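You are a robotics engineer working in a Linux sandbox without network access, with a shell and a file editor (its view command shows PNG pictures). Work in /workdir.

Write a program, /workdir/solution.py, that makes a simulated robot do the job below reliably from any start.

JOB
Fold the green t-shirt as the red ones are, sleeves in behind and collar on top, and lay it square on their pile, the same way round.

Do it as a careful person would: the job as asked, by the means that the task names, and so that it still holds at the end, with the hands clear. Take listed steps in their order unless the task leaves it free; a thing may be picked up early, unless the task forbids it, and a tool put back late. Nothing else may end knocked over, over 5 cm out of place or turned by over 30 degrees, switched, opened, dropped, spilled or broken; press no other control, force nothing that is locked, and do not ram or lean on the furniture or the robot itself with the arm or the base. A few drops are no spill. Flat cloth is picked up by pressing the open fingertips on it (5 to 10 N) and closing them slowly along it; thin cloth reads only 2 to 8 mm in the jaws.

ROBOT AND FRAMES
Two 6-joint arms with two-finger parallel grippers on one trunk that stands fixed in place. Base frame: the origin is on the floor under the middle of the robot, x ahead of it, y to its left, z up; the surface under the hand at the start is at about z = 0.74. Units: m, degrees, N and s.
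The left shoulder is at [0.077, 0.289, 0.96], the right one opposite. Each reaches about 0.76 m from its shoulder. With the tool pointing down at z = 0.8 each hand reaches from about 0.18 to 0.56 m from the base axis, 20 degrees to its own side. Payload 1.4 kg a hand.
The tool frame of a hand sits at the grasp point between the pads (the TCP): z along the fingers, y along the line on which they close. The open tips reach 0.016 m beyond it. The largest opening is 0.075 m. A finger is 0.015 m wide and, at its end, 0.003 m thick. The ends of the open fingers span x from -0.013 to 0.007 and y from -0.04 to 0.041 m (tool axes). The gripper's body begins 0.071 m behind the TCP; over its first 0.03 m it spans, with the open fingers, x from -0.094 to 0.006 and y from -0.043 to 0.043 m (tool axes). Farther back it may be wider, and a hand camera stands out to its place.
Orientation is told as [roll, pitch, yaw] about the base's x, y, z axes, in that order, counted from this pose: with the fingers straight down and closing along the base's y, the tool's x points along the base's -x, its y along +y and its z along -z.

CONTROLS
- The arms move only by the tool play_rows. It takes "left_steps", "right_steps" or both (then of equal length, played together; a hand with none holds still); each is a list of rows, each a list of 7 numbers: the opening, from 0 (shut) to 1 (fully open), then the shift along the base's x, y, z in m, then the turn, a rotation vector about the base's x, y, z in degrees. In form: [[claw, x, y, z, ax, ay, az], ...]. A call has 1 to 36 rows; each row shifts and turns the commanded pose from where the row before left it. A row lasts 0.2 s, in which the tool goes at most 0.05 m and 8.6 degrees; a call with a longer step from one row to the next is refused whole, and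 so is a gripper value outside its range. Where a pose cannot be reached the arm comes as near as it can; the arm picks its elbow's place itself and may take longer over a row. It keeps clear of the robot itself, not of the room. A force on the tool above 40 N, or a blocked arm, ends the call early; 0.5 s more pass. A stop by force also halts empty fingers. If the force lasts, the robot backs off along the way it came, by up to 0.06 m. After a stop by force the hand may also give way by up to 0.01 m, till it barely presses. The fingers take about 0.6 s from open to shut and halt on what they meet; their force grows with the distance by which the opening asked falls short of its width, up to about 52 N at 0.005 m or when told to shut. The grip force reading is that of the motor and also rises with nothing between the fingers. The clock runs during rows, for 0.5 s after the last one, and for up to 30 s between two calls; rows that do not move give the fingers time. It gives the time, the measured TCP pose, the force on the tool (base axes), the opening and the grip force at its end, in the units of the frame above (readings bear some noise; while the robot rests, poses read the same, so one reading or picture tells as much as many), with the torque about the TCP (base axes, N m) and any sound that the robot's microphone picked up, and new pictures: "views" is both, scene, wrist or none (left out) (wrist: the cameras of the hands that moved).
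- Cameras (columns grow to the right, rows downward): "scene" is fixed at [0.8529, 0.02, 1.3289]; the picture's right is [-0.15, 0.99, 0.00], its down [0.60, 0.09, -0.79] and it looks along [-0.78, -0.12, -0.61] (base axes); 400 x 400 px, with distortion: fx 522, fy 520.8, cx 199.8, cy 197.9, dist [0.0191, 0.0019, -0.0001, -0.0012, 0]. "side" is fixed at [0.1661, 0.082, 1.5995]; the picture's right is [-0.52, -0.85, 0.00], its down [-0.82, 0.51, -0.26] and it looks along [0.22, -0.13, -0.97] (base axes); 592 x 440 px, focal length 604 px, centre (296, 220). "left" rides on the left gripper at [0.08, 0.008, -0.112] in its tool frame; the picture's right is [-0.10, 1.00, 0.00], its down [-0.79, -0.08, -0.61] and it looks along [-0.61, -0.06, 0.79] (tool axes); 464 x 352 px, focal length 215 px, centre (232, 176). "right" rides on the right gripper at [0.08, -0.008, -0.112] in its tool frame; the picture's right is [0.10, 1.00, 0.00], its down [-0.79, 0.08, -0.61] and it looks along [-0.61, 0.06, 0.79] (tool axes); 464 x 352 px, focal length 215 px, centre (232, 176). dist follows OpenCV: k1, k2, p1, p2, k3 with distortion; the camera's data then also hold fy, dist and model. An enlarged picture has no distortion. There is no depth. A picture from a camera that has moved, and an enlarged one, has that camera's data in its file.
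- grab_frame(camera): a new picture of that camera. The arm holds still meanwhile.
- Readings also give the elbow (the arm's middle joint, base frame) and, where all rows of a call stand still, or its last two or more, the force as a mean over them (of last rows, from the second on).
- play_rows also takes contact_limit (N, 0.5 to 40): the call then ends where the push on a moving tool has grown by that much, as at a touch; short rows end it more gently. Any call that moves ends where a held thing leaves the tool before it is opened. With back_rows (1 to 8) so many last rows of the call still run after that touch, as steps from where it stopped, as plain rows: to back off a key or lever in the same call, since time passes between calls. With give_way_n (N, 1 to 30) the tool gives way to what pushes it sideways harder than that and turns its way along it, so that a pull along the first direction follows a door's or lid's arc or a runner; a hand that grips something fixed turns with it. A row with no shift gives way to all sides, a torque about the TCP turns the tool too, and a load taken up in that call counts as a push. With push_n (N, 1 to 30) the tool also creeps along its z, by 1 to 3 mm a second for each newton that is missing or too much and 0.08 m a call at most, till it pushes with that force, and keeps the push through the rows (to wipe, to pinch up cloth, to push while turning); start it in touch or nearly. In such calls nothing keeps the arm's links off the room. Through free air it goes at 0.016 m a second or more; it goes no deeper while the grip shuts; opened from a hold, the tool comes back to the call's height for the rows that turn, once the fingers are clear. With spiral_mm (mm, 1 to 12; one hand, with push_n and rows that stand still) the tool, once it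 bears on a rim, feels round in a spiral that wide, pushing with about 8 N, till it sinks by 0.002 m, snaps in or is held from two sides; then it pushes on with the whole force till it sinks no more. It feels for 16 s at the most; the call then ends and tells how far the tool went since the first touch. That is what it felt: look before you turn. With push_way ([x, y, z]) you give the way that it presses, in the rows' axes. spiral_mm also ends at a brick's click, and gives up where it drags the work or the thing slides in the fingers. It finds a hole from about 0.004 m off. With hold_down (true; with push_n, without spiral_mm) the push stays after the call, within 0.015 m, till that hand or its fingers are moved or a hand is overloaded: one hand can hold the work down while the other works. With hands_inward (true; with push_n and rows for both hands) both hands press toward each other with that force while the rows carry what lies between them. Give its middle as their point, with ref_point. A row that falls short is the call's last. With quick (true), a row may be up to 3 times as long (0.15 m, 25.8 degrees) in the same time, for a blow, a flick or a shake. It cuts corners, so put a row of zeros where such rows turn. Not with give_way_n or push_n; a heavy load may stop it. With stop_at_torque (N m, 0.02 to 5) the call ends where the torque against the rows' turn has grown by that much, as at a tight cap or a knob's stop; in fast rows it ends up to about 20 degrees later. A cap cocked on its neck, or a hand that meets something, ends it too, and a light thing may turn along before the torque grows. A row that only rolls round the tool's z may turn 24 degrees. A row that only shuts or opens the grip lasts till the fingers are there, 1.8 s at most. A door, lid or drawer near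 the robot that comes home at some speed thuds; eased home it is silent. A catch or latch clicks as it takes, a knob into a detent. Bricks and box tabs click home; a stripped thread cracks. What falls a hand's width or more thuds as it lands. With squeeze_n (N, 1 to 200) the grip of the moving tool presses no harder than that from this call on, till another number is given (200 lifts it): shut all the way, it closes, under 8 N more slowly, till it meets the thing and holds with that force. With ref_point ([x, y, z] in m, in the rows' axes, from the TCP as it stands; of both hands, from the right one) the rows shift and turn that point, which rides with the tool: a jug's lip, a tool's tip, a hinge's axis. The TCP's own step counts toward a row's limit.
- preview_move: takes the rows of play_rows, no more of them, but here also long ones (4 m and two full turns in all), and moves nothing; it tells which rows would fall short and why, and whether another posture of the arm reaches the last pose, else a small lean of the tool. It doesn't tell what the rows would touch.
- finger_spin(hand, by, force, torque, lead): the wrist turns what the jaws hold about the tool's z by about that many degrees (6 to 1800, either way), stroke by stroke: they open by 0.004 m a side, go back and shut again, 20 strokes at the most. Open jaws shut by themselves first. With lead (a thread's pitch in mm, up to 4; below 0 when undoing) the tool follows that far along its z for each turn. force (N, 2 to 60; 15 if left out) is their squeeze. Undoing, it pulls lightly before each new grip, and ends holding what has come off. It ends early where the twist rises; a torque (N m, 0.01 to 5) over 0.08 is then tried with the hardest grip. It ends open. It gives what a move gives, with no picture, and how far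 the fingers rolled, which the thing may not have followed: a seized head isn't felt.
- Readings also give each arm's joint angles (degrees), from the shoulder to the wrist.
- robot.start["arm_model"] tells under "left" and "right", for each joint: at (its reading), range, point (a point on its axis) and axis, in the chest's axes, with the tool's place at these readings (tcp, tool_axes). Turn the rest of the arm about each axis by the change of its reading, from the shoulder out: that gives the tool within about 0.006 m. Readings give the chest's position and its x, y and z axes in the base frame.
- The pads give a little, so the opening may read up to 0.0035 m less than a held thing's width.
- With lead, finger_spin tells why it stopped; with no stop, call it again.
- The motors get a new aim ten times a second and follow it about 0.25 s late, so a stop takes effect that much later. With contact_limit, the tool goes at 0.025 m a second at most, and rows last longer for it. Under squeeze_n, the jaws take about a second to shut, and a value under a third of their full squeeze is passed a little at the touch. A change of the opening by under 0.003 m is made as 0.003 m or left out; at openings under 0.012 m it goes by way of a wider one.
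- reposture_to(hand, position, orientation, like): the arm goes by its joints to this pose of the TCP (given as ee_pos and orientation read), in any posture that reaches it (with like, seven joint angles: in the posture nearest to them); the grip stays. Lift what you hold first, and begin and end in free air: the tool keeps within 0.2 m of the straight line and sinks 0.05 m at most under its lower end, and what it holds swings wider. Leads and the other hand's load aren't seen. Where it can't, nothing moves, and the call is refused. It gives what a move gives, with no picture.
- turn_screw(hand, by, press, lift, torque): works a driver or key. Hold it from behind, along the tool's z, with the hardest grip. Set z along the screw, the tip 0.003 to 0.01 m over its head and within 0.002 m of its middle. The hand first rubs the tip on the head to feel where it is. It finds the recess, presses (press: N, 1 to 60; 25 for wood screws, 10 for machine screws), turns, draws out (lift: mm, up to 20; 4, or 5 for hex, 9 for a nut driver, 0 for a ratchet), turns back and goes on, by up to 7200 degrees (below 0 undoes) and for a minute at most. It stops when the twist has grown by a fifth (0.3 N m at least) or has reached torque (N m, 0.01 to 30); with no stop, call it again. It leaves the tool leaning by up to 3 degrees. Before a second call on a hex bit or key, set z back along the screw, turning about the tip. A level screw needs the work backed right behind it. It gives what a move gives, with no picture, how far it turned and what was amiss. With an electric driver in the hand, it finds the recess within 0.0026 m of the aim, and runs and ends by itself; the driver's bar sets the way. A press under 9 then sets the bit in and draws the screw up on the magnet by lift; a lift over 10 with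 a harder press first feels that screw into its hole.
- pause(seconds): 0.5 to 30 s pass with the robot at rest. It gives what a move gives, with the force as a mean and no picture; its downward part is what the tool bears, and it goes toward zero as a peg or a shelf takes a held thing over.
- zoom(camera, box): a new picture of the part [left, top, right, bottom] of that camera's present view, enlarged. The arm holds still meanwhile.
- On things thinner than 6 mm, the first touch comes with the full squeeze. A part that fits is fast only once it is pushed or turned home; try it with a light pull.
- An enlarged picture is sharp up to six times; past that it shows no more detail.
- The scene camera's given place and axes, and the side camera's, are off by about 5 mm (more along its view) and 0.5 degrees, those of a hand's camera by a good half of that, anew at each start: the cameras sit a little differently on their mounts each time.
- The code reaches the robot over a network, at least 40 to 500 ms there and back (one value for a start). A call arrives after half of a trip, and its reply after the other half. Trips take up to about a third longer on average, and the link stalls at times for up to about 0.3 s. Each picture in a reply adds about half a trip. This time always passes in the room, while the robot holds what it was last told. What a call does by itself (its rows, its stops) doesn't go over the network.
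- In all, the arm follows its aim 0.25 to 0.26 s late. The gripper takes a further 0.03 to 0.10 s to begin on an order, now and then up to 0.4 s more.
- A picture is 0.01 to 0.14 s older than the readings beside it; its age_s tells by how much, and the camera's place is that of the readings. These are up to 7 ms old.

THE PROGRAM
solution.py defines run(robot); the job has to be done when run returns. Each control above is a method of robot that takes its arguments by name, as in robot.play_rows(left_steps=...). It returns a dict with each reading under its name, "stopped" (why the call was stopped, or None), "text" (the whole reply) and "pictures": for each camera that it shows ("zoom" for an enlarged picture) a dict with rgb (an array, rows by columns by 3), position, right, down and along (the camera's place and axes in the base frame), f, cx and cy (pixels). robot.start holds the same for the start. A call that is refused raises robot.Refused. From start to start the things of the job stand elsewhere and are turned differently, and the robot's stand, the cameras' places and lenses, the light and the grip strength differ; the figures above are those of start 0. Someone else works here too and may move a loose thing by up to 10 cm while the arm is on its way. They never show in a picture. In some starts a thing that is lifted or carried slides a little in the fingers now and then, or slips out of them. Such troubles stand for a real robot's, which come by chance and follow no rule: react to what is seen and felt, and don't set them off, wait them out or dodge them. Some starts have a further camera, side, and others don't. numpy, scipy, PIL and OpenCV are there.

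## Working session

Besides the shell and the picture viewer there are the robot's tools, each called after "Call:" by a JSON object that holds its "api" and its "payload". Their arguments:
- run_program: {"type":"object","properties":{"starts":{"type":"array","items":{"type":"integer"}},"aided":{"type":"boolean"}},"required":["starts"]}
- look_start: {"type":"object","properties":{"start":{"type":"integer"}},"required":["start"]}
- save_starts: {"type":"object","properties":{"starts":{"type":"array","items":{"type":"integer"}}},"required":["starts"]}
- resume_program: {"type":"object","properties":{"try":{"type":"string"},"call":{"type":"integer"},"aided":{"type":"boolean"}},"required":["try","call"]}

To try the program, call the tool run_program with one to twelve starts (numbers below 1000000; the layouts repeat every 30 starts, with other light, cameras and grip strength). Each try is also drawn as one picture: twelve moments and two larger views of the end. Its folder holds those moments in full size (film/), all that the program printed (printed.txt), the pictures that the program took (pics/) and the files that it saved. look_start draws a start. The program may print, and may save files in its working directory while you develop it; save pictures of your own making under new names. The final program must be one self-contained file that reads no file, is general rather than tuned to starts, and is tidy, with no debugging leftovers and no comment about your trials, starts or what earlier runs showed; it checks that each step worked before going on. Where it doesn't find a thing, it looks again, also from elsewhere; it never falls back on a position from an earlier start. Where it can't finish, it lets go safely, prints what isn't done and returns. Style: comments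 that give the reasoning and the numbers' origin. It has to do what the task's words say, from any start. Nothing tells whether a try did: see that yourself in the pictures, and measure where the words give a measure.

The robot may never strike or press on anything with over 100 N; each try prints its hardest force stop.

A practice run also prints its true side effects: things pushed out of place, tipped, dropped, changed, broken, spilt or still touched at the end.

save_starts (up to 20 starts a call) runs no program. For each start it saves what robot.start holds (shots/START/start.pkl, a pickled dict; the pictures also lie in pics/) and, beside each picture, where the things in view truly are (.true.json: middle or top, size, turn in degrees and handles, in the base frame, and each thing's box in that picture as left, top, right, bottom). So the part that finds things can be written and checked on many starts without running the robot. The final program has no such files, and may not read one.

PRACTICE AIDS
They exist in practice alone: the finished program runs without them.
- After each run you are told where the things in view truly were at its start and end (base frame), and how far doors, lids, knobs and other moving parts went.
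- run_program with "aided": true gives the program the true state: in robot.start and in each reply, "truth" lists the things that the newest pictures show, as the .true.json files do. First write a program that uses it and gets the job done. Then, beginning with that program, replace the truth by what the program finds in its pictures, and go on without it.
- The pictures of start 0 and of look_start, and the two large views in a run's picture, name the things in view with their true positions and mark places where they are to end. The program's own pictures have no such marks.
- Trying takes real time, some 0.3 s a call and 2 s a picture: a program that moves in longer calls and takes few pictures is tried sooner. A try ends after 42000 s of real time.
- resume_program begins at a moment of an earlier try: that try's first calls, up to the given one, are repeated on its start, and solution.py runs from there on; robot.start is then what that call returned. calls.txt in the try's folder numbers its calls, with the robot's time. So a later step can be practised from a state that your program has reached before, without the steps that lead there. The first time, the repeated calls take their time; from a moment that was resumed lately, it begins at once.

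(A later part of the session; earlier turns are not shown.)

```bash
cd /workdir; cat src/f_job*
```

```text
# ---------------------------------------------------------------- the job

NEAREST = 0.27      # closer to the robot than this, a hand at the table would meet its platform
INSET = 0.021       # a corner is pinched this far inside its tip, where it is wider than the jaws
EDGE_OPENING = 0.55     # 41 mm: one finger lands beside the edge and pushes all its layers into the jaws
FOLD_LINE = 0.088   # the side folds lie this far from the middle
STRIP_WIDTH = 0.189 # between the two side folds, with the cloth that their rounded edges take up
ALONE = 0.022       # one hand alone folds a cone and not a line, and has to go this much farther
SLEEVE_ROOT = np.array([0.362, 0.155])      # just inside the shoulder's edge, in line with the side seam
FOLDED = np.array([0.229, 0.189])           # a folded red shirt, from its fold to its collar's tips and across
SIGNS = ((1, "+"), (-1, "-"))
FOLDED_AFTER = ("half", "across", "pile", "nudge")      # the steps after which the shirt is folded up
UNFOLDED = "isn't folded and on the pile"
CHEST = np.array([-0.035, -0.009])          # where its print shows, from its middle
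SEAT = np.array([0.006, -0.003])            # where its middle shows on the pile, whose Box lacks the collars' fine tips
HITCH = np.array([0.012, 0.02])             # the folded shirt is drawn this far inside a corner of its fold
HOOK = 25
SIDE_HITCH = np.array([0.065, 0.012])       # or of its open end, where the lower half stops 4 cm short
# Arcs for folding: the way gone and the height, as shares of the whole way. A side comes
# down early and is drawn flat; the collar's end stays up, or it would drag the rest along.
FLAP_ARC = [(0.07, 0.2), (0.2, 0.34), (0.38, 0.4), (0.58, 0.32), (0.76, 0.16), (0.9, 0.04), (1, 0)]
HALF_ARC = [((1 - math.cos(a)) / 2, 0.225 * math.sin(a)) for a in np.radians([30, 60, 90, 120, 150, 180])]


class Lay:
    """A way to lay the shirt down, as measured in top views: u runs from the held edge along the cloth, v to the left.
    The cloth hangs `drop` from hands that are `span` apart, the right one `lead` ahead, and comes to lie
    within the outline `cloth`. `needs` is what the next steps must get at: one of the hands, at one of the places,
    so far from its shoulder. `firm` says how bad it is if cloth hangs over the table's edge."""

    def __init__(self, drop, span, cloth, needs, lead=0, firm=1):
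        self.drop, self.span, self.cloth, self.needs, self.lead, self.firm = drop, span, cloth, needs, lead, firm

    def site(self, table, pile):
        """The best place and turn for this lay, and how far its needs fall short there. Each bound costs the square
        of what it is passed by; where all can be kept, the lay is straight ahead and close to the robot."""
        choices = np.meshgrid(np.arange(NEAREST, 0.4, 0.005), np.arange(-0.35, 0.35, 0.01), np.arange(-50, 51, 2))
        x, y, yaw = map(np.ravel, choices)
        along = np.c_[np.cos(np.radians(yaw)), np.sin(np.radians(yaw))]
        centre = np.c_[x + self.span / 2 * np.abs(along[:, 1]), y]

        def place(u, v):
            return centre + u * along + v * turned(along, 90)

        def over(length):
            return length.clip(0)**2

        def stretch(hand, point, most):
            return over(norm(point - SHOULDER[hand][:2]) - most) + over(NEAREST - point[:, 0])

        cloth = np.array([place(*p) for p in np.linspace(self.cloth, np.roll(self.cloth, 1, 0), 3, endpoint=False).reshape(-1, 2)])
        to_pile = -pile.depth(cloth).max(0)
        # When both pinch next, the left hand has to keep 17 cm beside the right arm, and both well inside the table's edge.
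        pinches = np.array([place(*places[0]) for _, places, _ in self.needs[:2]])
        left, right = pinches - SHOULDER["right"][:2]
        faults = over(0.17 - (left * turned(unit(right), 90)).sum(1)) + over(0.035 - table.depth(pinches).min(0))
        faults += over(0.03 - to_pile) + self.firm / 10 * over(-table.depth(cloth).min(0))
        faults += sum(np.min([stretch(hand, place(*p), most) for hand in hands for p in places], 0)
                      for hands, places, most in self.needs)
        run = sum(stretch(hand, place(self.drop, side * self.span / 2), 0.75) for hand, side in SIDE.items())
        k = (faults + 0.1 * run + 0.02 * over(0.105 - to_pile) + 1e-5 * (x + 3 * y**2 + (yaw / 30)**2)).argmin()
        return Box(centre[k], float(yaw[k]), (0, 0)), math.sqrt(faults[k])


# A hand pinches up to 0.66 m from its shoulder and lets go up to 0.75 m from it; 4 cm are kept to spare. Where
# the fingers must close one way, the place given is that of the wrist, 12 cm behind the tilted tips.
# The first lay may come down as a rope, which would slide off the table if it lay within 7 cm of the edge.
LAYS = {"spread": Lay(0.33, 0.48, [(-0.015, 0.25), (0.29, 0.1), (0.25, -0.26), (-0.015, -0.25), (-0.07, 0)],
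                      [(["left"], [(0.27, 0.08)], 0.62), (["right"], [(0.23, -0.18)], 0.62)], firm=10),
        "hem": Lay(0.42, 0.27, [(-0.03, 0.15), (0.335, 0.236), (0.43, 0), (0.335, -0.236), (-0.03, -0.15)],
                   [(["left"], [(-0.01, -0.14)], 0.62), (["right"], [(0.305, -0.21)], 0.62)]),
        "side": Lay(0.42, 0.33, [(0, 0.26), (0.3, 0.26), (0.44, -0.16), (0.17, -0.26), (0, -0.2), (-0.03, 0)],
                    [(["left"], [(0.155, 0.195)], 0.5), (["right"], [(0.3, -0.15)], 0.62)], lead=0.06),
        "over": Lay(0.33, 0.35, [(-0.025, 0.21), (0.1, 0.26), (0.24, 0.21), (0.33, -0.14), (0.1, -0.26), (-0.025, -0.21)],
                    [(HANDS, [(0.195, 0.185)], 0.62), (HANDS, [(0.315, -0.105)], 0.62),
                     (["left"], [(0.01, -0.09), (0.16, -0.09)], 0.55), (["right"], [(0.01, -0.32), (0.16, -0.32)], 0.55),
                     (["left"], [(0.01, 0.11)], 0.71), (["right"], [(0.01, 0.11)], 0.71)], firm=10)}


class Lane(Box):
    """The hands' way for a Lay whose held edge is to end at `centre`, with the cloth toward `yaw` from it."""

    def __init__(self, centre, yaw, lay):
        super().__init__(centre, yaw, (0, 0))
        self.lay, self.runs = lay, dict.fromkeys(HANDS, lay.drop + 0.06)

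    def line(self, gone, width):
        """The point midway between the hands, and how far their line is turned because one has a shorter run."""
        left, right = (min(self.runs[hand], (self.lay.drop + 0.06) * (1 - gone)) for hand in HANDS)
        return self.world([(left + right) / 2, 0]), math.degrees(math.atan2(right - left, width))

    def stations(self, points, span):
        """From the points up to the top, and from there down, for hands `span` apart."""
        start, across = (points["left"] + points["right"]) / 2, points["left"] - points["right"]
        lead, high = self.lay.lead, self.lay.drop + 0.035
        width = math.sqrt(max(span**2 - lead**2, 0.01))
        square = wrap(self.yaw + 90 - heading(across))
        peak, fan = self.line(0, width)
        up, down = {}, {}
        for hand, side in SIDE.items():
            def station(centre, fan, z, share, width, slope):
                (along, rise), turn = way(slope), (square + fan) * share
                ahead = -side * lead / 2 * share * at(-along * way(self.yaw), rise)
                return at(centre + side * width / 2 * way(heading(across) + turn), TABLE + z) + ahead, turn, UPRIGHT
            up[hand] = [(at(points[hand], TABLE + 0.06), 0, UPRIGHT),
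                        station(start + 0.25 * (peak - start), fan, 0.17, 0.4, min(norm(across), width), 90),
                        station(start + 0.65 * (peak - start), fan, 0.1 + 0.55 * high, 0.85, width - 0.03, 90),
                        station(peak, fan, high, 1, width + 0.015, 90)]
            down[hand] = [station(*self.line(gone, width), 0.009 + (high - 0.009) * left, 1, width + more, slope)
                          for gone, left, more, slope in ((0.05, 0.88, 0.012, 90), (0.25, 0.66, 0.012, 75), (0.5, 0.42, 0.012, 55),
                                                          (0.75, 0.2, 0.008, 35), (0.9, 0.06, 0.003, 15), (1, 0, -0.002, 0))]
        return up, down

    def shorten(self, rig, points, span):
        """Takes as much off each hand's run as its arm is too short for, with a centimetre to spare."""
        while min(self.runs.values()) > 0.2:
            short = {hand for wide in (span, span + 0.06) for hand, up in self.stations(points, wide)[0].items()
                     if rig.reach(hand, up[-1][0] + at(0.01 * way(self.yaw), 0), self.yaw) is None}
            if not short:
                break
            self.runs = {hand: min(run - 0.01 * (hand in short), self.runs[OTHER[hand]] + 0.11) for hand, run in self.runs.items()}


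class Flap:
    """A Grip on an edge that is to be folded over to `end`. On the way the hand turns by `turn`
    and its tips swing back by `lean`; with `stroke` it draws the cloth flat as it leaves."""

    def __init__(self, grip, end, turn=0, lean=0, stroke=False):
        self.grip, self.end, self.turn, self.lean, self.stroke = grip, end, turn, lean, stroke


def mirrored(edge, xy, along, slack, height):
    """Where a point beyond the far fold belongs once that is made; `edge` is the near fold. It is
    drawn taut `along` the fold, and left short by `slack` so as not to drag the shirt."""
    u, v = edge.local(xy)
    return at(edge.world([u + along, 2 * STRIP_WIDTH - v + slack]), TABLE + height)


def axle_for(hitch):
    """Cloth drawn by one point follows as a trailer does: there is a point beyond its
    middle that only ever moves toward the hitch. For a flat load their distances from
    the middle multiply to the square of the load's mean radius, here 78 mm."""
    middle = np.array([0.005, 0])      # the sleeves lie toward the collar
    return middle - unit(hitch - middle) * 0.078**2 / norm(hitch - middle)


def trailed(box, hitch, pull):
    """Where a Box comes to lie when its hitch is drawn straight on by `pull`."""
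    rod = hitch - axle_for(hitch)
    off = math.radians(wrap(box.yaw + heading(rod) - heading(pull)))
    yaw = box.yaw + math.degrees(2 * math.atan(math.tan(off / 2) * math.exp(-norm(pull) / norm(rod))) - off)
    return Box(box.world(hitch) + pull - turned(hitch, yaw), yaw, box.size)


class Job(Bench):
    def __init__(self, robot):
        super().__init__(robot)
        self.history = []       # the steps done so far
        self.undone = UNFOLDED  # what is still wrong with the shirt, or None
        self.unplanned = []     # the grips for which no way has been found since the last look
        self.fetches = 0        # how often the shirt has been drawn nearer since the last step

    def lay_out(self):
        """Chooses the ground for each lay."""
        self.look_round()
        self.sites = {}
        for name, lay in LAYS.items():
            self.sites[name], short = lay.site(self.table, self.pile)
            trace("site", name, self.sites[name].centre, self.sites[name].yaw, round(short, 3))
            if short > 0.06:
                raise Trouble("too little of the table is within both arms' reach")
        self.touch_table(HANDS)
        self.bare_pile = self.pile      # as it was last seen without the green shirt
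        self.history.append("start")

    def corner_grip(self, tip, yaw=None, stray=90, opening=OPENING):
        """A grip just inside a corner. After a miss the jaws go wider and close another way."""
        inward, _ = self.top.inward(tip)
        yaw = (heading(inward) if yaw is None else yaw) + (0, 45, -45, 90)[self.misses % 4]
        xy = tip + (INSET + 0.003 * min(self.misses, 2)) * inward
        if self.top.z > PILE_TOP:       # cloth that overhangs the pile has nothing to be pressed against
            xy = self.pile.world(np.clip(self.pile.local(xy), 0.012 - self.pile.size / 2, self.pile.size / 2 - 0.012))
        return Grip(xy, yaw, stray, self.ground(xy), min(0.65, opening + 0.1 * self.misses))

    def ground(self, xy):
        return PILE_TOP if self.pile.depth(xy) > -0.02 else TABLE

    def lay(self, spots, points, span, lane):
        """Lifts the held cloth, draws it taut and lays it toward the robot, so that the table drags it flat."""
        rig = self.rig
        up, down = lane.stations(points, span)
        self.carry(spots, up, 0.3)
        for _ in range(6):
            told, got = (norm(rig.tip("left", q["left"]) - rig.tip("right", q["right"]))
                         for q in (rig.aim, {hand: rig.posture(hand) for hand in HANDS}))
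            trace("stretch", round(told, 3), round(got, 3), [float(rig.width(h)) for h in HANDS])
            span += 0.03
            wider = {hand: way[-1:] for hand, way in lane.stations(points, span)[0].items()}
            # Taut cloth holds the soft arms back from their aim.
            if told - got > 0.02 or any(not rig.holds(hand) or self.route(spots[hand], wider[hand])[0] is None for hand in HANDS):
                break
            self.carry(spots, wider, 0.15)
        taut = lane.stations(points, got)[1]
        if all(q is not None for hand in HANDS for q in self.route(spots[hand], taut[hand])):
            down = taut
        self.carry(spots, down, 0.24)
        self.let_go(spots, down, -0.012 * way(lane.yaw))

    def lanes(self, name, points, span):
        """The Lane at the site of a lay, and one a little farther out."""
        site = self.sites[name]
        for more in (0, 0.025):
            lane = Lane(site.world([more, 0]), site.yaw, LAYS[name])
            lane.shorten(self.rig, points, span)
            trace("lane", lane.centre, lane.yaw, {h: round(r, 2) for h, r in lane.runs.items()})
            yield lane

    def pinch_and_lay(self, name, grips, span):
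        points = {hand: grip.xy for hand, grip in grips.items()}
        for lane in self.lanes(name, points, span):
            up, down = lane.stations(points, span)
            spots = self.plan(grips, {hand: up[hand] + down[hand] for hand in HANDS})
            if spots:
                self.pinch(spots)
                self.lay(spots, points, span, lane)
                return True
        trace("no plan", points)
        self.unplanned += [grips] * (name != "over")
        return False

    def drag(self, hand, grip, pull, turn=0):
        """Draws the cloth a little way over the table, if that hand can."""
        stations = {hand: [(at(grip.xy + gone * pull, TABLE + z), gone * turn, UPRIGHT)
                           for gone, z in ((0, 0.015), (0.2, 0.025), (0.8, 0.025), (1, 0.014))]}
        spots = self.plan({hand: grip}, stations)
        if spots:
            trace("drag", hand, grip.xy, pull, round(turn))
            self.pinch(spots)
            self.carry(spots, stations, 0.12)
            self.let_go(spots, stations, 0.015 * unit(pull))
        return bool(spots)

    def fetch(self, grips):
        """Where one of two grips is too far for its hand, the other hand draws it to 0.6 m from that shoulder."""
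        far = [hand for hand, grip in grips.items() if norm(grip.xy - SHOULDER[hand][:2]) > 0.635]
        if len(far) != 1:
< truncated lines 249-574 >
...hitch))
        # The hand trails its aim and the cloth stretches, so that the aim lies a little beyond the pile's place; at a
        # far pile, where the hand lies flat, 3 cm. There the way can't swing out enough, and ends in a hook instead.
        beyond, hook = ((0.022, -0.027), HOOK) if self.pile_distance() > 0.65 else ((-0.003, -0.01), 0)
        # The longer the way, the farther the cloth swings round: by 3.5 degrees for 20 cm.
        yaw = self.pile.yaw - hook + np.interp(norm(self.pile.centre - bundle.centre), [0.56, 0.76], [-2.5, 1])
        axle, first, last = hitch - rod * way(line), way(bundle.yaw + line), way(yaw + line)
        end = self.pile.world(SEAT + beyond + hitch) - rod * last
        a, b, t = bundle.world(axle), end - straight * last, np.linspace(0, 1, 80)[:, None]
        curves = []
        for ahead, behind in itertools.product((0.03, 0.06, 0.1, 0.15, 0.2, 0.3, 0.4), repeat=2):
            p, q = a + ahead * first, b - behind * last
            track = (1 - t)**3 * a + 3 * t * (1 - t) * ((1 - t) * p + t * q) + t**3 * b
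            facing = unit((1 - t)**2 * (p - a) + 2 * t * (1 - t) * (q - p) + t * t * (b - q))
            steer = math.degrees(math.atan(rod * (norm(np.diff(facing, axis=0)) / norm(np.diff(track, axis=0))).max()))
            places = np.vstack([track + rod * facing, end + rod * last])
            # A gentle curve is best, unless it leads more than 0.68 m from the shoulder, where the hand lies flat.
            curves.append((steer + 400 * max(0, norm(places - SHOULDER["right"][:2]).max() - 0.68), steer, places, facing))
        effort, steer, places, facing = min(curves, key=lambda curve: curve[0])
        # The arm ends at 0.76 m, and has to cut across what lies beyond.
        out = places - SHOULDER["right"][:2]
        places = places - unit(out) * (norm(out) - 0.75).clip(0)[:, None]
        turns = [wrap(heading(v) - heading(first)) for v in (*facing, last)]
        gone = np.r_[0, np.cumsum(norm(np.diff(places, axis=0)))]
        stops = np.linspace(0, gone[-1], max(4, math.ceil(gone[-1] / 0.03)) + 1)
        places = np.array([np.interp(stops, gone, x) for x in places.T]).T
        return places, np.interp(stops, gone, turns), effort - 130 * straight, steer

    def hitch_grip(self, bundle, hitch, stray=15):
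        """A grip across the fold, or toward the collar across the side. With one finger beyond the edge,
        both halves come into the jaws; held by its top alone, the shirt would shear."""
        xy = bundle.world(hitch - 0.003 * min(self.misses, 2) * unit(hitch))
        stray = max(stray, 15 + 15 * min(self.misses, 2))
        return Grip(xy, bundle.yaw + 90 * (hitch[0] < 0), stray, self.ground(xy) + 0.003, 0.6, strict=0.2)

    def onto_pile(self, bundle):
        """Tows the folded shirt by a corner of its fold over the table and up onto the pile.
        Hung from one hand it would fall into a tent, and the other hand doesn't reach that far."""
        hitch = HITCH - bundle.size / 2
        grip = self.hitch_grip(bundle, hitch)
        paths = [self.tow_path(bundle, hitch, straight) for straight in (0.2, 0.17, 0.14, 0.11, 0.08, 0.04)]
        for places, turns, effort, steer in sorted(paths, key=lambda path: path[2]):
            trace("tow", [round(path[2]) for path in paths], round(effort), round(steer), norm(places - SHOULDER["right"][:2]).max().round(2))
            to_go = np.r_[np.cumsum(norm(np.diff(places, axis=0))[::-1])[::-1], 0]
            # Drawn low over the pile's edge, the cloth would take the pile along; the last stretch flattens it again.
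            # Far out the hand lies so flat that it has to go higher too, for its camera's sake.
            heights = np.maximum.reduce([
                np.interp(to_go, [0, 0.03, 0.12, 0.2, 0.3, 0.4], [0.014, 0.02, 0.06, 0.06, 0.03, -0.017]) + PILE_TOP,
                np.interp(-self.pile.depth(places), [0.02, 0.12], [PILE_TOP + 0.042, TABLE]) * (to_go > 0.15),
                np.interp(norm(places - SHOULDER["right"][:2]), [0.63, 0.72, 0.75], TABLE + np.array([0, 0.07, 0.105]))])
            heights[0] = grip.z + 0.012
            stations = {"right": [(at(xy, z), turn, UPRIGHT) for xy, z, turn in zip(places, heights, turns)]}
            spots = steer < 70 and self.plan({"right": grip}, stations)
            if spots:
                break
        else:
            trace("no plan", grip.xy)
            return False
        self.pinch(spots)
        self.carry(spots, stations, 0.12)
        snap(self.rig, "tow", ("side", "right"))
        self.let_go(spots, stations, 0.015 * way(self.pile.yaw + heading(hitch)))
        return True

    def hand_across(self, bundle):
        """Tows the folded shirt with the left hand to where the right one can take it, 0.6 m from its shoulder."""
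        hitch = HITCH - bundle.size / 2
        grip, line = self.hitch_grip(bundle, hitch), bundle.yaw + heading(hitch - axle_for(hitch))
        pulls = [SHOULDER["right"][:2] + 0.6 * way(yaw) - grip.xy for yaw in range(0, 70, 5)]
        pulls = [pull for pull in pulls if abs(wrap(heading(pull) - line)) < 45 and self.pile.depth(grip.xy + pull) < -0.06]
        for pull in sorted(pulls, key=lambda pull: self.tow_path(trailed(bundle, hitch, pull), hitch, 0.08)[2]):
            if self.drag("left", grip, pull, wrap(trailed(bundle, hitch, pull).yaw - bundle.yaw)):
                return True
        return False

    def askew(self, bundle):
        """How far each corner of the folded shirt is from the pile's corner, along and across."""
        return np.abs(self.pile.local(bundle.corners()) - Box(SEAT, 0, FOLDED).corners())

    def nudge(self, bundle):
        """Draws a corner a little way, if that sets the shirt squarer on the pile. Cloth can't be pushed, so the pull
        has to lead away from its middle. At the open end the layers may part, so that is the second choice."""
        def misfit(box):
            return (self.askew(box)**4).mean()**0.25

        options = []
        for end, side in itertools.product((-1, 1), repeat=2):
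            hitch = (bundle.size / 2 - (HITCH if end < 0 else SIDE_HITCH)) * [end, side]
            pulls = [pull for pull in area(Box((0, 0), 0, (0.09, 0.09)), 0.0041)
                     if pull @ way(bundle.yaw + heading(hitch)) > 0.2 * norm(pull)]
            costs = [misfit(trailed(bundle, hitch, pull)) + 0.02 * norm(pull) + 0.002 * (end > 0) for pull in pulls]
            options.append((min(costs), hitch, pulls[np.argmin(costs)]))
        for (cost, hitch, pull), stray in itertools.product(sorted(options, key=lambda option: option[0]), (15, 45)):
            if cost > misfit(bundle) - 0.002 or self.pile.depth(bundle.world(hitch)) < -0.005:
                continue
            grip, after = self.hitch_grip(bundle, hitch, stray), trailed(bundle, hitch, pull)
            # The cloth stretches by some 5 mm before it slides.
            whole, turn, high = pull + 0.005 * unit(pull), wrap(after.yaw - bundle.yaw), max(0.016, norm(pull) * 0.8)
            stations = {"right": [(at(grip.xy + gone * whole, PILE_TOP + z), gone * turn, UPRIGHT)
                                  for gone, z in ((0, 0.008), (0.2, high), (0.7, high), (1, 0.013))]}
            spots = self.plan({"right": grip}, stations)
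            if spots:
                trace("nudge", hitch, pull, "expect", self.pile.local(after.centre), round(wrap(after.yaw - self.pile.yaw), 1))
                self.pinch(spots)
                self.carry(spots, stations, 0.06)
                self.let_go(spots, stations, 0.01 * unit(pull))
                return True
        return False

    def fault(self, bundle):
        """What keeps the shirt on the pile from being neat, or None. The task allows 25 mm
        in size and place and 15 mm of sticking out; some of that is kept for errors of sight."""
        top = self.top
        chest = bundle.local(top.grid.xy[top.printed]).mean(0)
        # The collar's own edge would count as a crease, so its 6 cm are left out.
        creases = top.creases(Box(bundle.world([-0.03, 0]), bundle.yaw, bundle.size - [0.06, 0]))
        trace("lies", self.pile.local(bundle.centre), round(wrap(bundle.yaw - self.pile.yaw), 1), bundle.size, "askew", self.askew(bundle).max().round(3), "out", -bundle.depth(top.rim).min().round(3), "fill", (top.area / bundle.size.prod()).round(2), "chest", chest, "creases", round(creases * 1e4, 1))
        checks = {"isn't of the pile's size": (np.abs(bundle.size - FOLDED) > 0.023).any(),
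                  "isn't square on the pile": self.askew(bundle).max() > 0.023,
                  "sticks out": bundle.depth(top.rim).min() < -0.014 or top.area < 0.88 * bundle.size.prod(),
                  "has its collar out of place": (np.abs(chest - CHEST) > 0.025).any(),
                  "isn't smooth": creases > 0.0004}
        return next((text for text, found in checks.items() if found), None)

    def last(self):
        return self.history[-1]

    def site(self):
        """Where the last lay was made."""
        return self.sites[next((name for name in reversed(self.history) if name in LAYS), "spread")]

    def repeats(self, name):
        """How often in a row that step has been the last."""
        return len(list(itertools.takewhile(name.__eq__, reversed(self.history))))

    def attempt(self, name, step, *things):
        """Tries a step. It is noted unless it has left the shirt as it was: if it doesn't apply or misses the cloth."""
        done = True
        try:
            done = step(*things)
        except Miss:
            done = False
            self.misses += 1
            raise
        finally:
            if done:
                self.history.append(name)
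                self.misses = self.fetches = 0
        return done

    def survey(self):
        """Looks at the shirt where the last step has left it, and at the height of its edges there."""
        last = self.last()
        if last in ("pile", "nudge"):
            top = self.take_in(self.look_at_pile(), PILE_TOP + 0.013, tag="after_" + last)
            if top.area > 0.02 and self.pile.depth(top.rim.mean(0)) > 0:
                return top
        site = self.site()
        middle, size, z = {"start": (site.local(self.top.outline.mean(0)), (0.3, 0.3), 0.003),
                           "over": ((0.16, 0), (0.42, 0.5), 0.003),
                           "strip": ((0.1, 0), (0.3, 0.5), 0.007),
                           "half": ((0.1, 0.1), (0.3, 0.32), 0.015),
                           "across": ((0.14, -0.05), (0.34, 0.36), 0.015),
                           "pile": ((0.2, 0), (0.5, 0.52), 0.015)}.get(last, ((0.2, 0), (0.5, 0.52), 0.003))
        return self.look(area(Box(site.world(middle), site.yaw, size)), z=TABLE + z, tag="after_" + last)

    def advance(self, patient):
        """Looks at the shirt and does the next step; returns whether the job is over.
        As long as it is `patient`, it begins again with a shirt that hasn't come out neat."""
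        if not self.history:
            self.lay_out()
        last, before, top = self.last(), self.pile, self.survey()
        if not len(top.rim):
            raise Trouble("the shirt is nowhere to be seen")
        keen = self.misses < 4
        bundle = self.bundle() if last in FOLDED_AFTER else None
        if bundle and top.z > PILE_TOP:
            self.undone = self.fault(bundle)
            trace("fault", self.undone)
            amiss = self.askew(bundle).max() > 0.019
            # A pile that has come along with the shirt would only go on doing so.
            steady = last == "pile" or norm(self.pile.centre - before.centre) < 0.012
            if amiss and keen and steady and self.repeats("nudge") < 3 and self.attempt("nudge", self.nudge, bundle):
                return False
            # Beyond 0.71 m the hand wouldn't get any farther a second time.
            if not (self.undone and patient and self.pile_distance() < 0.71):
                return True
        elif bundle and keen:
            self.look_at_pile()
            if self.attempt("pile", self.onto_pile, bundle):
                return False
            if self.repeats("across") < 2 and self.attempt("across", self.hand_across, bundle):
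                return False
        self.undone = UNFOLDED
        strip = self.outline_box(self.site().yaw - 90) if last == "strip" and keen else None
        if strip and self.repeats("strip") < 3 and self.attempt("strip", self.fold_hem_corner, strip):
            return False
        if strip and strip.size[0] > 0.395 and 0.16 < strip.size[1] < 0.212 and self.attempt("half", self.fold_in_half, strip):
            return False
        lie = find_lies(top)[0]
        trace("lie", round(lie.merit, 2), round(lie.yaw), round(top.area, 3))
        # Turned over neatly, the shirt shows 0.8 to 0.9 m of its flat rim. With much less, it is better laid out again.
        steps = [("strip", self.fold_far_side)] if last == "strip" or last == "over" and (lie.merit > 0.72 or not patient) else []
        steps += [("over", self.turn_over)]
        # A step that has been repeated without laying the shirt out gives way to the next.
        lays = [("side", self.lay_by_side)] * (self.repeats("side") < 3 + int(lie.merit > 0.8))
        lays += [("hem", self.lay_by_hem)] * (self.repeats("hem") < 2)
        sleeves = [("sleeves", self.lay_by_sleeves)] * (last == "spread")
        steps += sleeves + lays if lie.print_shows() > 0.001 else lays + sleeves
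        steps += [("side", lambda lie: self.lay_by_side(lie, guessing=True))] * (last in ("spread", "sleeves"))
        self.unplanned = []
        if keen and lie.merit > 0.35 and top.area > 0.05:
            if any(self.attempt(name, step, lie) for name, step in steps):
                return False
            self.fetches += 1
            if self.fetches < 3 and any(map(self.fetch, self.unplanned)):
                return False
        self.attempt("spread", self.spread, self.tips(lie))
        return False


def run(robot):
    """Folding takes eight steps if all goes well. Up to the 30th a poor result is
    begun again, which leaves 15 to bring the last attempt onto the pile."""
    job, troubles = Job(robot), []
    for step in range(45):
        if overdue(job): break  # DEV
        try:
            if job.advance(patient=step < 30):
                break
            troubles = []
        except Miss as miss:
            trace("MISS", miss)
            troubles = [miss]
            if job.misses == 9:
                break
        except (Trouble, robot.Refused, ValueError) as trouble:     # the last comes of fitting a shape to nothing
            trace("TROUBLE", trouble)
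            troubles.append(trouble)
            job.stand_back()
            if len(troubles) == 4:
                break
    trace("END", job.undone)
    if job.undone:
        job.stand_back()
        print(f"Not done: the green shirt {job.undone}.", *(f"In the end, {trouble}." for trouble in troubles[-1:]))
```

```bash
cd /workdir; sed -n 245,420p src/f_job.py
```

```text
    def fetch(self, grips):
        """Where one of two grips is too far for its hand, the other hand draws it to 0.6 m from that shoulder."""
        far = [hand for hand, grip in grips.items() if norm(grip.xy - SHOULDER[hand][:2]) > 0.635]
        if len(far) != 1:
            return False
        grip = grips[far[0]]
        # Cloth can't be pushed, so the pull has to lead away from the shirt's middle.
        outward = unit(grip.xy - self.top.grid.xy[self.top.shirt].mean(0))
        pulls = [SHOULDER[far[0]][:2] + 0.6 * way(yaw) - grip.xy for yaw in range(-90, 91, 2)]
        pulls = [pull for pull in pulls if norm(pull) < min(0.17, pull @ outward / 0.3)
                 and min(self.table.depth(grip.xy + pull), -self.pile.depth(grip.xy + pull)) > 0.05]
        return bool(pulls) and self.drag(OTHER[far[0]], grip, min(pulls, key=norm))

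    def tips(self, lie):
        """Places to hang the shirt from, best first. A sleeve is best of all."""
        top, last = self.top, self.last()
        reach = norm(top.rim - top.grid.xy[top.shirt].mean(0))
        tips = top.rim[[k for k in np.argsort(-reach) if reach[k] >= np.roll(reach, 8 - k)[:17].max()]]
        if last in FOLDED_AFTER and top.printed.any():
            # By its fold, where the print is, the shirt would stay folded.
            tips = tips[np.argsort(-norm(tips - top.grid.xy[top.printed].mean(0)))]
        elif last != "start":
            # The near tips were held last and would give the same lay again; the far ones hung lowest.
            tips = tips[np.argsort(-self.site().local(tips)[:, 0])]
        # Of the sleeves, the one on the right as seen from the front leads to the shirt's lying face up.
        sleeves = [lie.sleeve_tip(side) for side, sign in (SIGNS[::-1] if lie.print_shows() > 0.001 else SIGNS)
                   if lie.merit > 0.5 and lie.shows("sleeve" + sign, "shoulder" + sign) > 0.5]
        if last == "strip":
            sleeves = [top.rim.mean(0) + 0.1 * way(self.site().yaw - 90)]     # they lie on top, halfway to the collar
        tips = [tip for tip in sleeves if tip is not None] + list(tips)
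        # Every second time that this hasn't led on to folding, the next tip has its turn.
        vain = list(itertools.takewhile("over".__ne__, reversed(self.history))).count("spread")
        return np.roll(tips, -(vain // 2 % 3 + self.misses // 2), axis=0)

    def trail(self, tips):
        """Hangs the shirt from a tip and trails it out on the table, toward the right. Gives the trail's direction, and
        the right hand's Spot, as that keeps hold of the tip; the left hand serves where only it gets there, and lets go."""
        site = self.sites["spread"]
        far, *ends = site.world([[0.25, 0.11], *([u, -0.27] for u in (0.03, 0.06, 0.09, 0.12))])
        # What hangs lowest comes down near the high point, and has to stay within the left hand's reach.
        out = far - SHOULDER["left"][:2]
        far, *ends = np.array([far, *ends]) - unit(out) * max(0, norm(out) - 0.56)
        near = SHOULDER["right"][:2] + 0.62 * unit(far - SHOULDER["right"][:2])
        holding, laying = (0.42, 0.3, 0.21, 0.15, 0.1), (0.42, 0.3, 0.19, 0.09, 0.012)
        ways = [("right", far, ends[0], holding),
                ("left", far, next((p for p in ends if self.table.depth(p) > 0.04), ends[-1]), laying),
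                ("right", near, ends[0], holding)]
        choices = [pair for some in (tips[:1], tips[1:3], tips[3:]) for pair in itertools.product(ways, some)]
        for (hand, high, end, heights), tip in choices:
            grip = self.corner_grip(tip)
            up = [at(grip.xy, grip.z + 0.08), at((grip.xy + high) / 2, TABLE + 0.3), at(high, TABLE + 0.53)]
            down = [at(high + (end - high) * gone, TABLE + z) for gone, z in zip((0.1, 0.25, 0.5, 0.75, 1), heights)]
            # High up the tips have to point outward. They swing out early, so that the elbow needn't straighten and brake.
            up, down = ([(p, 0, np.interp(p[2] - TABLE, [0.12, 0.3, 0.53], [0, 48, 92]) * unit((p - SHOULDER[hand])[:2]))
                         for p in points] for points in (up, down))
            spots = self.plan({hand: grip}, {hand: up + down})
            if spots:
                break
        else:
            raise Trouble("the shirt lies out of reach")
        self.pinch(spots)
        self.carry(spots, {hand: up}, 0.19)
        self.carry(spots, {hand: down}, 0.27)
        if hand == "left":
            self.let_go(spots, {hand: down}, 0.012 * unit(end - high))
        return Box(end, heading(end - high), (0, 0)), {} if hand == "left" else spots

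    def spread(self, tips):
        """Trails the shirt out by a tip, takes what hung lowest too and lays it down by both.
        Below a sleeve hangs the other sleeve or the opposite hem corner, and both lay the shirt open."""
        trail, held = self.trail(tips)
        behind, length = (0.31, 0.38) if held else (0.23, 0.54)
        ground = Box(trail.world([-behind, 0]), trail.yaw, (length, 0.26))
        for self.misses in range(3):
            top = self.look(area(ground), ["left"] if held else HANDS, tag="trail", whole=not held)
            if held and not self.rig.holds("right") or not len(top.rim):
                raise Trouble("the shirt has slipped out")
            rim = trail.local(top.rim)
            low = top.rim[(norm(rim) * (rim[:, 0] < 0)).argmax()]
            grips = {"left": self.corner_grip(low)}
            if not held:
                grips["right"] = self.corner_grip(top.rim[norm(top.rim - low).argmax()])
            points = {"right": trail.centre} | {hand: grip.xy for hand, grip in grips.items()}
            span = min(0.42, norm(low - points["right"]))
            lane = next(self.lanes("spread", points, span))
            spots = self.plan(grips, {hand: lane.stations(points, span)[0][hand][:1] for hand in grips})
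            if not spots:
                break
            try:
                self.pinch(spots)
            except Miss as miss:
                trace("MISS", miss)
                continue
            self.lay(held | spots, points, span, lane)
            return True
        raise Trouble("the shirt's other end can't be taken")

    def lay_by_sleeves(self, lie):
        """Lays the shirt down again by both sleeves, if it has come down aslant with its collar away from the robot."""
        site, tips = self.sites["spread"], [lie.sleeve_tip(side) for side in (1, -1)]
        if any(tip is None for tip in tips) or norm(tips[0] - tips[1]) < 0.3 or abs(wrap(lie.yaw - site.yaw)) > 90:
            return False
        tips.sort(key=lambda tip: -site.local(tip)[1])
        return self.pinch_and_lay("spread", {hand: self.corner_grip(tip) for hand, tip in zip(HANDS, tips)}, 0.42)

    def lay_by_side(self, lie, guessing=False):
        """Lays the shirt across, with its collar to the right, by the hem corner and the sleeve of one side.
        The sleeve's tip may leave a pleat across the chest, and is far to reach; its root is the other choice.
        When `guessing`, a sharp tip beyond a plain hem and side counts as the sleeve, even if that is rolled up."""
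        found = []
        for side, sign in SIGNS:
            place = SLEEVE_ROOT * [1, side]
            fit = lie.near(place)
            # Where a lay has left a pleat across the chest, each end needs its own fit.
            upper = fit if self.last() in ("hem", "side") and fit.share > 0.52 else lie
            hem, tip = lie.hem_corner(side), upper.sleeve_tip(side)
            if hem is None or tip is None or lie.shows("side" + sign) < 0.2:
                continue
            # With the collar to the right, side 1 is the far one; brought near, it turns the shirt over.
            face_up = (lie.print_shows() > 0.001) != (side > 0)
            if self.last() == "side" and lie.merit > 0.8 and not face_up:
                continue
            if guessing:
                known = min(lie.shows("hem" + sign), lie.shows("side" + sign)) > 0.6 and self.top.inward(tip)[1] < 0.25
            else:
                known = upper.shows("sleeve" + sign) + upper.shows("shoulder" + sign, "neck" + sign) > 0.45
            if known and 0.21 < norm(hem - tip) < 0.42:
                bad = max(self.top.inward(hem)[1], self.top.inward(tip)[1]) - face_up
                found.append((bad, hem, self.corner_grip(tip), 0.325))
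                if fit.share > 0.6:
                    root = Grip(fit.world(place), fit.yaw + 90 + 28 * side, 45, opening=EDGE_OPENING)
                    found.append((bad + 0.3 * (-1)**self.repeats("side"), hem, root, 0.335))
        for bad, hem, grip, span in sorted(found, key=lambda option: option[0]):
            trace("side", round(bad, 2), hem, grip.xy, span)
            grips = {"left": self.corner_grip(hem, heading(grip.xy - hem), opening=EDGE_OPENING), "right": grip}
            if self.pinch_and_lay("side", grips, span):
                return True
        return False

    def lay_by_hem(self, lie):
        corners = [lie.hem_corner(side) for side in (1, -1)]
        if any(p is None for p in corners) or lie.shows("hem+", "hem-") + lie.shows("side+", "side-") < 0.7:
            return False
        # With side 1 in the left hand, the shirt comes down with the same face up.
        pairs = (corners, corners[::-1]) if lie.print_shows() > 0.001 else (corners[::-1], corners)
        along = heading(corners[0] - corners[1])
        choices = [{hand: self.corner_grip(corner, along, opening=EDGE_OPENING) for hand, corner in zip(HANDS, pair)}
                   for pair in pairs if pair[0][1] > pair[1][1] - 0.1]
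        return any(self.pinch_and_lay("hem", grips, 0.27) for grips in choices)

    def turn_over(self, lie):
        """Turns the face-up shirt over by one of its fold lines, so that the side beyond falls on its back."""
        places = {"left": np.array([0.016, FOLD_LINE + 0.022]), "right": np.array([0.382, FOLD_LINE + 0.005])}
        if abs(wrap(lie.yaw + 90 - self.sites["side"].yaw)) > 35 or lie.print_shows() < 0.001:
            return False
        fits = {hand: lie.near(place) for hand, place in places.items()}
        points = {hand: fits[hand].world(place) for hand, place in places.items()}
        span = norm(points["left"] - points["right"])
        trace("turn_over?", round(lie.print_shows(), 4), [round(float(f.share), 2) for f in fits.values()], round(span, 3), points)
        if min(fit.share for fit in fits.values()) < 0.78 or span < 0.27:
            return False
        # The hem is open. One finger goes down beside it, so that front and back are both pushed into
        # the jaws, where they read 3 mm or more; the front alone reads 2 mm.
        least = 0.0026 if self.misses < 2 else 0.001
        grips = {"left": Grip(points["left"], fits["left"].yaw + 90, 15, opening=EDGE_OPENING, least=least),
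                 "right": Grip(points["right"], fits["right"].yaw, 90)}
        return self.pinch_and_lay("over", grips, 0.345)

    def fold(self, flaps, arc):
        """Carries Flaps (hand -> Flap) over an arc and lets them go. The arc is given as
        pairs of the way gone and the height, both as shares of the whole way."""
        grips = {hand: flap.grip for hand, flap in flaps.items()}
        chords = {hand: flap.end[:2] - flap.grip.xy for hand, flap in flaps.items()}
        travel = unit(sum(chords.values()))

        def station(hand, start, gone, high):
```

```bash
cd /workdir; sed -n 420,580p src/f_job.py
```

```text
        def station(hand, start, gone, high):
            flap, chord = flaps[hand], chords[hand]
            z = TABLE + (flap.end[2] - TABLE) * min(1, 0.4 + 2 * gone) + norm(chord) * high
            lean = flap.grip.tilt * way(flap.grip.yaw) - travel * flap.lean * max(0, gone * 1.5 - 0.5)
            return at(start.xy + chord * gone, z), flap.turn * min(1, gone * 1.2), lean

        def arcs(starts):
            return {hand: [station(hand, starts[hand], gone, high) for gone, high in arc] for hand in flaps}

        spots = self.plan(grips, arcs(grips))
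        if not spots:
            trace("no plan", {h: g.xy for h, g in grips.items()})
            return False
        self.pinch(spots)
        stations = arcs(spots)
        if any(q is None for hand, spot in spots.items() for q in self.route(spot, stations[hand])):
            stations = arcs(grips)
        self.carry(spots, stations, 0.14)
        trace("folded", {h: (self.rig.tip(h), flaps[h].end, float(self.rig.width(h))) for h in spots})
        snap(self.rig, "fold", ("scene", "side") + tuple(spots))
        self.let_go(spots, stations, 0.03 * travel, [hand for hand, flap in flaps.items() if flap.stroke])
        return True

    def near_fold(self, lie):
        """The line of the first fold, as a Box with its origin at the hem; None if it isn't there or isn't straight."""
        rim = lie.local(self.top.rim)
        near = rim[(turned(self.top.normals, -lie.yaw)[:, 1] < -0.9) & (rim[:, 0] > 0.04) & (rim[:, 0] < 0.37) & (rim[:, 1] < 0)]
        if len(near) < 40 or abs(wrap(lie.yaw + 90 - self.site().yaw)) > 30:
            return None
        slope, offset = np.polyfit(*near.T, 1)
        rough = np.std(near[:, 1] - offset - slope * near[:, 0])
        trace("near fold", round(offset, 3), round(offset + 0.4 * slope, 3), "rough", round(rough, 4))
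        if rough > 0.005 or max(abs(offset + FOLD_LINE), abs(offset + 0.4 * slope + FOLD_LINE)) > 0.03:
            return None
        return Box(lie.world([0, offset]), lie.yaw + math.degrees(math.atan(slope)), (0, 0))

    def hem_flap(self, edge, corner, slack):
        """The far hem corner, taken by its side seam."""
        grip = Grip(corner.world([0.02, -0.016 - 0.003 * min(self.misses, 2)]), corner.yaw, 45, opening=EDGE_OPENING)
        return Flap(grip, mirrored(edge, grip.xy, -0.004, slack, 0.015), lean=40)

    def fold_far_side(self, lie):
        """Folds the far side and its sleeve onto the back, square to the near fold. Each is held by an edge, and
        the hand turns as that edge has to: the sleeve would otherwise go on pointing away, and end doubled back.
        Where only one arm reaches that far, it takes the sleeve and leaves the hem corner for the next step."""
        edge, tip = self.near_fold(lie), lie.sleeve_tip(1)
        if edge is None or tip is None:
            return False
        hem = self.hem_flap(edge, Box(lie.near(HEM_CORNER).world(HEM_CORNER), lie.yaw, (0, 0)), 0.005)
        sleeve, flaps = Box(tip, lie.near(SLEEVE_TIP).yaw, (0, 0)), []
        cuff, shoulder = unit(CUFF - SLEEVE_TIP), unit(SHOULDER_SEAM - SLEEVE_TIP)
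        for slack, (along, inward) in itertools.product((0.018, 0.018 - ALONE), ((cuff, shoulder), (shoulder, cuff))):
            xy, yaw = sleeve.world(0.018 * along + (0.013 + 0.003 * min(self.misses, 2)) * inward), sleeve.yaw + heading(along)
            flaps.append(Flap(Grip(xy, yaw, 30, opening=EDGE_OPENING, strict=0), mirrored(edge, xy, 0.004, slack, 0.025),
                              turn=2 * wrap(edge.yaw - yaw, 180), stroke=True))
        choices = [{"left": hem, "right": flap} for flap in flaps[:2]] + [{hand: flap} for flap in flaps[2:] for hand in HANDS]
        return any(self.fold(choice, FLAP_ARC) for choice in choices)

    def fold_hem_corner(self, strip):
        """Folds in the far hem corner, if that still stands out from the strip."""
        edge = self.near_fold(Box(strip.world([0, FOLD_LINE] - strip.size / 2), strip.yaw, (0, 0)))
        if edge is None:
            return False
        rim = edge.local(self.top.rim)
        corner = rim[(rim @ [-0.6, 1]).argmax()]
        trace("hem corner", corner)
        if corner[0] > 0.05 or corner[1] < STRIP_WIDTH + 0.02:
            return False
        flap = self.hem_flap(edge, Box(edge.world(corner), edge.yaw, (0, 0)), 0.005 - ALONE)
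        return any(self.fold({hand: flap}, FLAP_ARC) for hand in HANDS)

    def outline_box(self, yaw):
        """The rectangle that the folded shirt fills, turned about `yaw`; None if it has no four sides."""
        top = self.top
        off = wrap(np.degrees(np.arctan2(top.normals[:, 1], top.normals[:, 0])) - yaw, 90)
        box = Box(top.rim.mean(0), yaw + off[(np.abs(off[:, None] - off) < 8).sum(1).argmax()], (0, 0))
        for _ in range(4):
            rim, out = box.local(top.rim), turned(top.normals, -box.yaw)
            sides = [rim[out @ way(90 * k) > 0.9] for k in range(4)]
            if min(map(len, sides)) < 8:
                return None
            ahead, left, behind, right = (np.median(side[:, k % 2]) for k, side in enumerate(sides))
            # The turn that fits all four sides best.
            along, beside = np.vstack([turned(side - side.mean(0), -90 * k - 90) for k, side in enumerate(sides)]).T
            turn = math.degrees(along @ beside / (along @ along))
            box = Box(box.world([(ahead + behind) / 2, (left + right) / 2]), box.yaw + turn, (ahead - behind, left - right))
        trace("box", box.centre, round(box.yaw, 1), box.size, "out", round(-box.depth(top.rim).min(), 3), "in", round(box.depth(top.rim).max(), 3), "creases", round(top.creases(box) * 1e4, 1))
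        return box

    def fold_in_half(self, strip):
        """Folds the collar's end over to the hem by its two corners. They are only 15 cm
        apart, so each hand leans toward its own side and the two pass each other."""
        rim = strip.local(self.top.rim)
        end = rim[np.abs(rim[:, 0] - strip.size[0] / 2 + 0.05) < 0.02, 1]
        # After a miss the fingers go farther into the cloth, and the hands change corners.
        inset = 0.004 * min(self.misses, 2)
        apart = max(0.14, np.ptp(end) - 0.026 - 2 * inset)
        corners = [np.array([rim[np.abs(rim[:, 1] - v + 0.004 * np.sign(v)) < 0.006, 0].max(initial=0) - 0.011 - inset, v])
                   for v in (end.min() + end.max()) / 2 + np.array([apart, -apart]) / 2 * (-1)**self.misses]
        for short, pair, tilt in itertools.product((0.02, 0.04), (corners, corners[::-1]), (30, 36)):
            # The hands can't turn over with the cloth, which so runs on ahead of them in a bend. Stopping 2 cm short of the
            # hem then lets the collar's half cover it, as on the red shirts. Towing will shift that half to the far side.
            flaps = {hand: Flap(Grip(strip.world(corner), strip.yaw + 90 - 90 * SIDE[hand], 15, opening=0.45, tilt=tilt),
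                                at(strip.world(corner * [-1, 1] + [short, -0.012]), TABLE + 0.045))
                     for hand, corner in zip(HANDS, pair)}
            if self.fold(flaps, HALF_ARC):
                return True
        return False

    def bundle(self):
        """The shirt folded in half, as a Box from the fold to the collar's tips, whose yaw points to the collar;
        None if it isn't. Where it has been lost on the way, the print tells that yaw: it lies toward the fold."""
        top = self.top
        printed = top.grid.xy[top.printed]
        if len(printed) * top.grid.step**2 < 0.002:
            return None
        box = self.outline_box(self.pile.yaw if top.z > PILE_TOP else self.site().yaw + 90 if self.last() == "half" else
                               heading(top.grid.xy[top.shirt].mean(0) - printed.mean(0)))
        if box is None or not (0.16 < box.size[0] < 0.26 and 0.15 < box.size[1] < 0.23):
            return None
        # The outline lacks the last 5 mm of the collar's tips. On the table that end is still rolled
        # back from folding, and towing will draw it out to the length of the red shirts.
        seen = np.percentile(box.local(top.rim)[:, 0], 98) + box.size[0] / 2
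        tips = (seen + 0.005 if top.z > PILE_TOP else FOLDED[0]) - box.size[0]
        return Box(box.world([tips / 2, 0]), wrap(box.yaw), box.size + [tips, 0])

    def look_at_pile(self):
        """Finds the pile anew. Under the green shirt only a shift of it shows, as red beyond its edges.
        A small one is the upper shirt's alone, and then the green one belongs midway between the two."""
        views = self.views_of(area(Box(self.pile.centre, self.pile.yaw, self.pile.size + 0.08)), ["right"])
        grid = Grid(self.pile.centre, 0.28, 0.002)
        top = TopView(views, grid, PILE_FACE, 2.5)
        if (self.pile.depth(grid.xy[top.shirt]) > -0.02).mean() < 0.05 if top.area else True:
            self.pile = self.bare_pile = find_pile(views, grid, PILE_FACE) or self.pile
        else:
            bare = self.bare_pile
            red = bare.local(grid.xy[cv2.morphologyEx((top.red & ~top.shirt).astype(np.uint8), cv2.MORPH_OPEN, disc(2)) > 0])
            if len(red) > 200:
                low, high = np.percentile(red, [1, 99], axis=0)
                shift = (high - bare.size / 2 - 0.004).clip(0) + (low + bare.size / 2 + 0.004).clip(None, 0)
                shift -= np.clip(shift / 2, -0.01, 0.01)
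                if norm(shift) > norm(bare.local(self.pile.centre)):
                    self.pile = Box(bare.world(shift), bare.yaw, bare.size)
        trace("pile", vars(self.pile), views=views, outline=self.pile.corners(), z=PILE_FACE)
        self.rig.block = self.pile, PILE_TOP
        return views

    def pile_distance(self):
        return norm(self.pile.centre - SHOULDER["right"][:2])

    def tow_path(self, bundle, hitch, straight):
        """Places and turns of the hitch that bring the folded shirt square onto the pile, the last part
        `straight`; a figure for how hard that way is on the cloth and the arm; and its sharpest pull to the side."""
        # Over a long way cloth gives in its plane, and swings into line as a trailer of half the length would.
        rod, line = 0.088, heading(hitch - axle_for(hitch))
        # The hand trails its aim and the cloth stretches, so that the aim lies a little beyond the pile's place; at a
        # far pile, where the hand lies flat, 3 cm. There the way can't swing out enough, and ends in a hook instead.
        beyond, hook = ((0.022, -0.027), HOOK) if self.pile_distance() > 0.65 else ((-0.003, -0.01), 0)
        # The longer the way, the farther the cloth swings round: by 3.5 degrees for 20 cm.
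        yaw = self.pile.yaw - hook + np.interp(norm(self.pile.centre - bundle.centre), [0.56, 0.76], [-2.5, 1])
        axle, first, last = hitch - rod * way(line), way(bundle.yaw + line), way(yaw + line)
```

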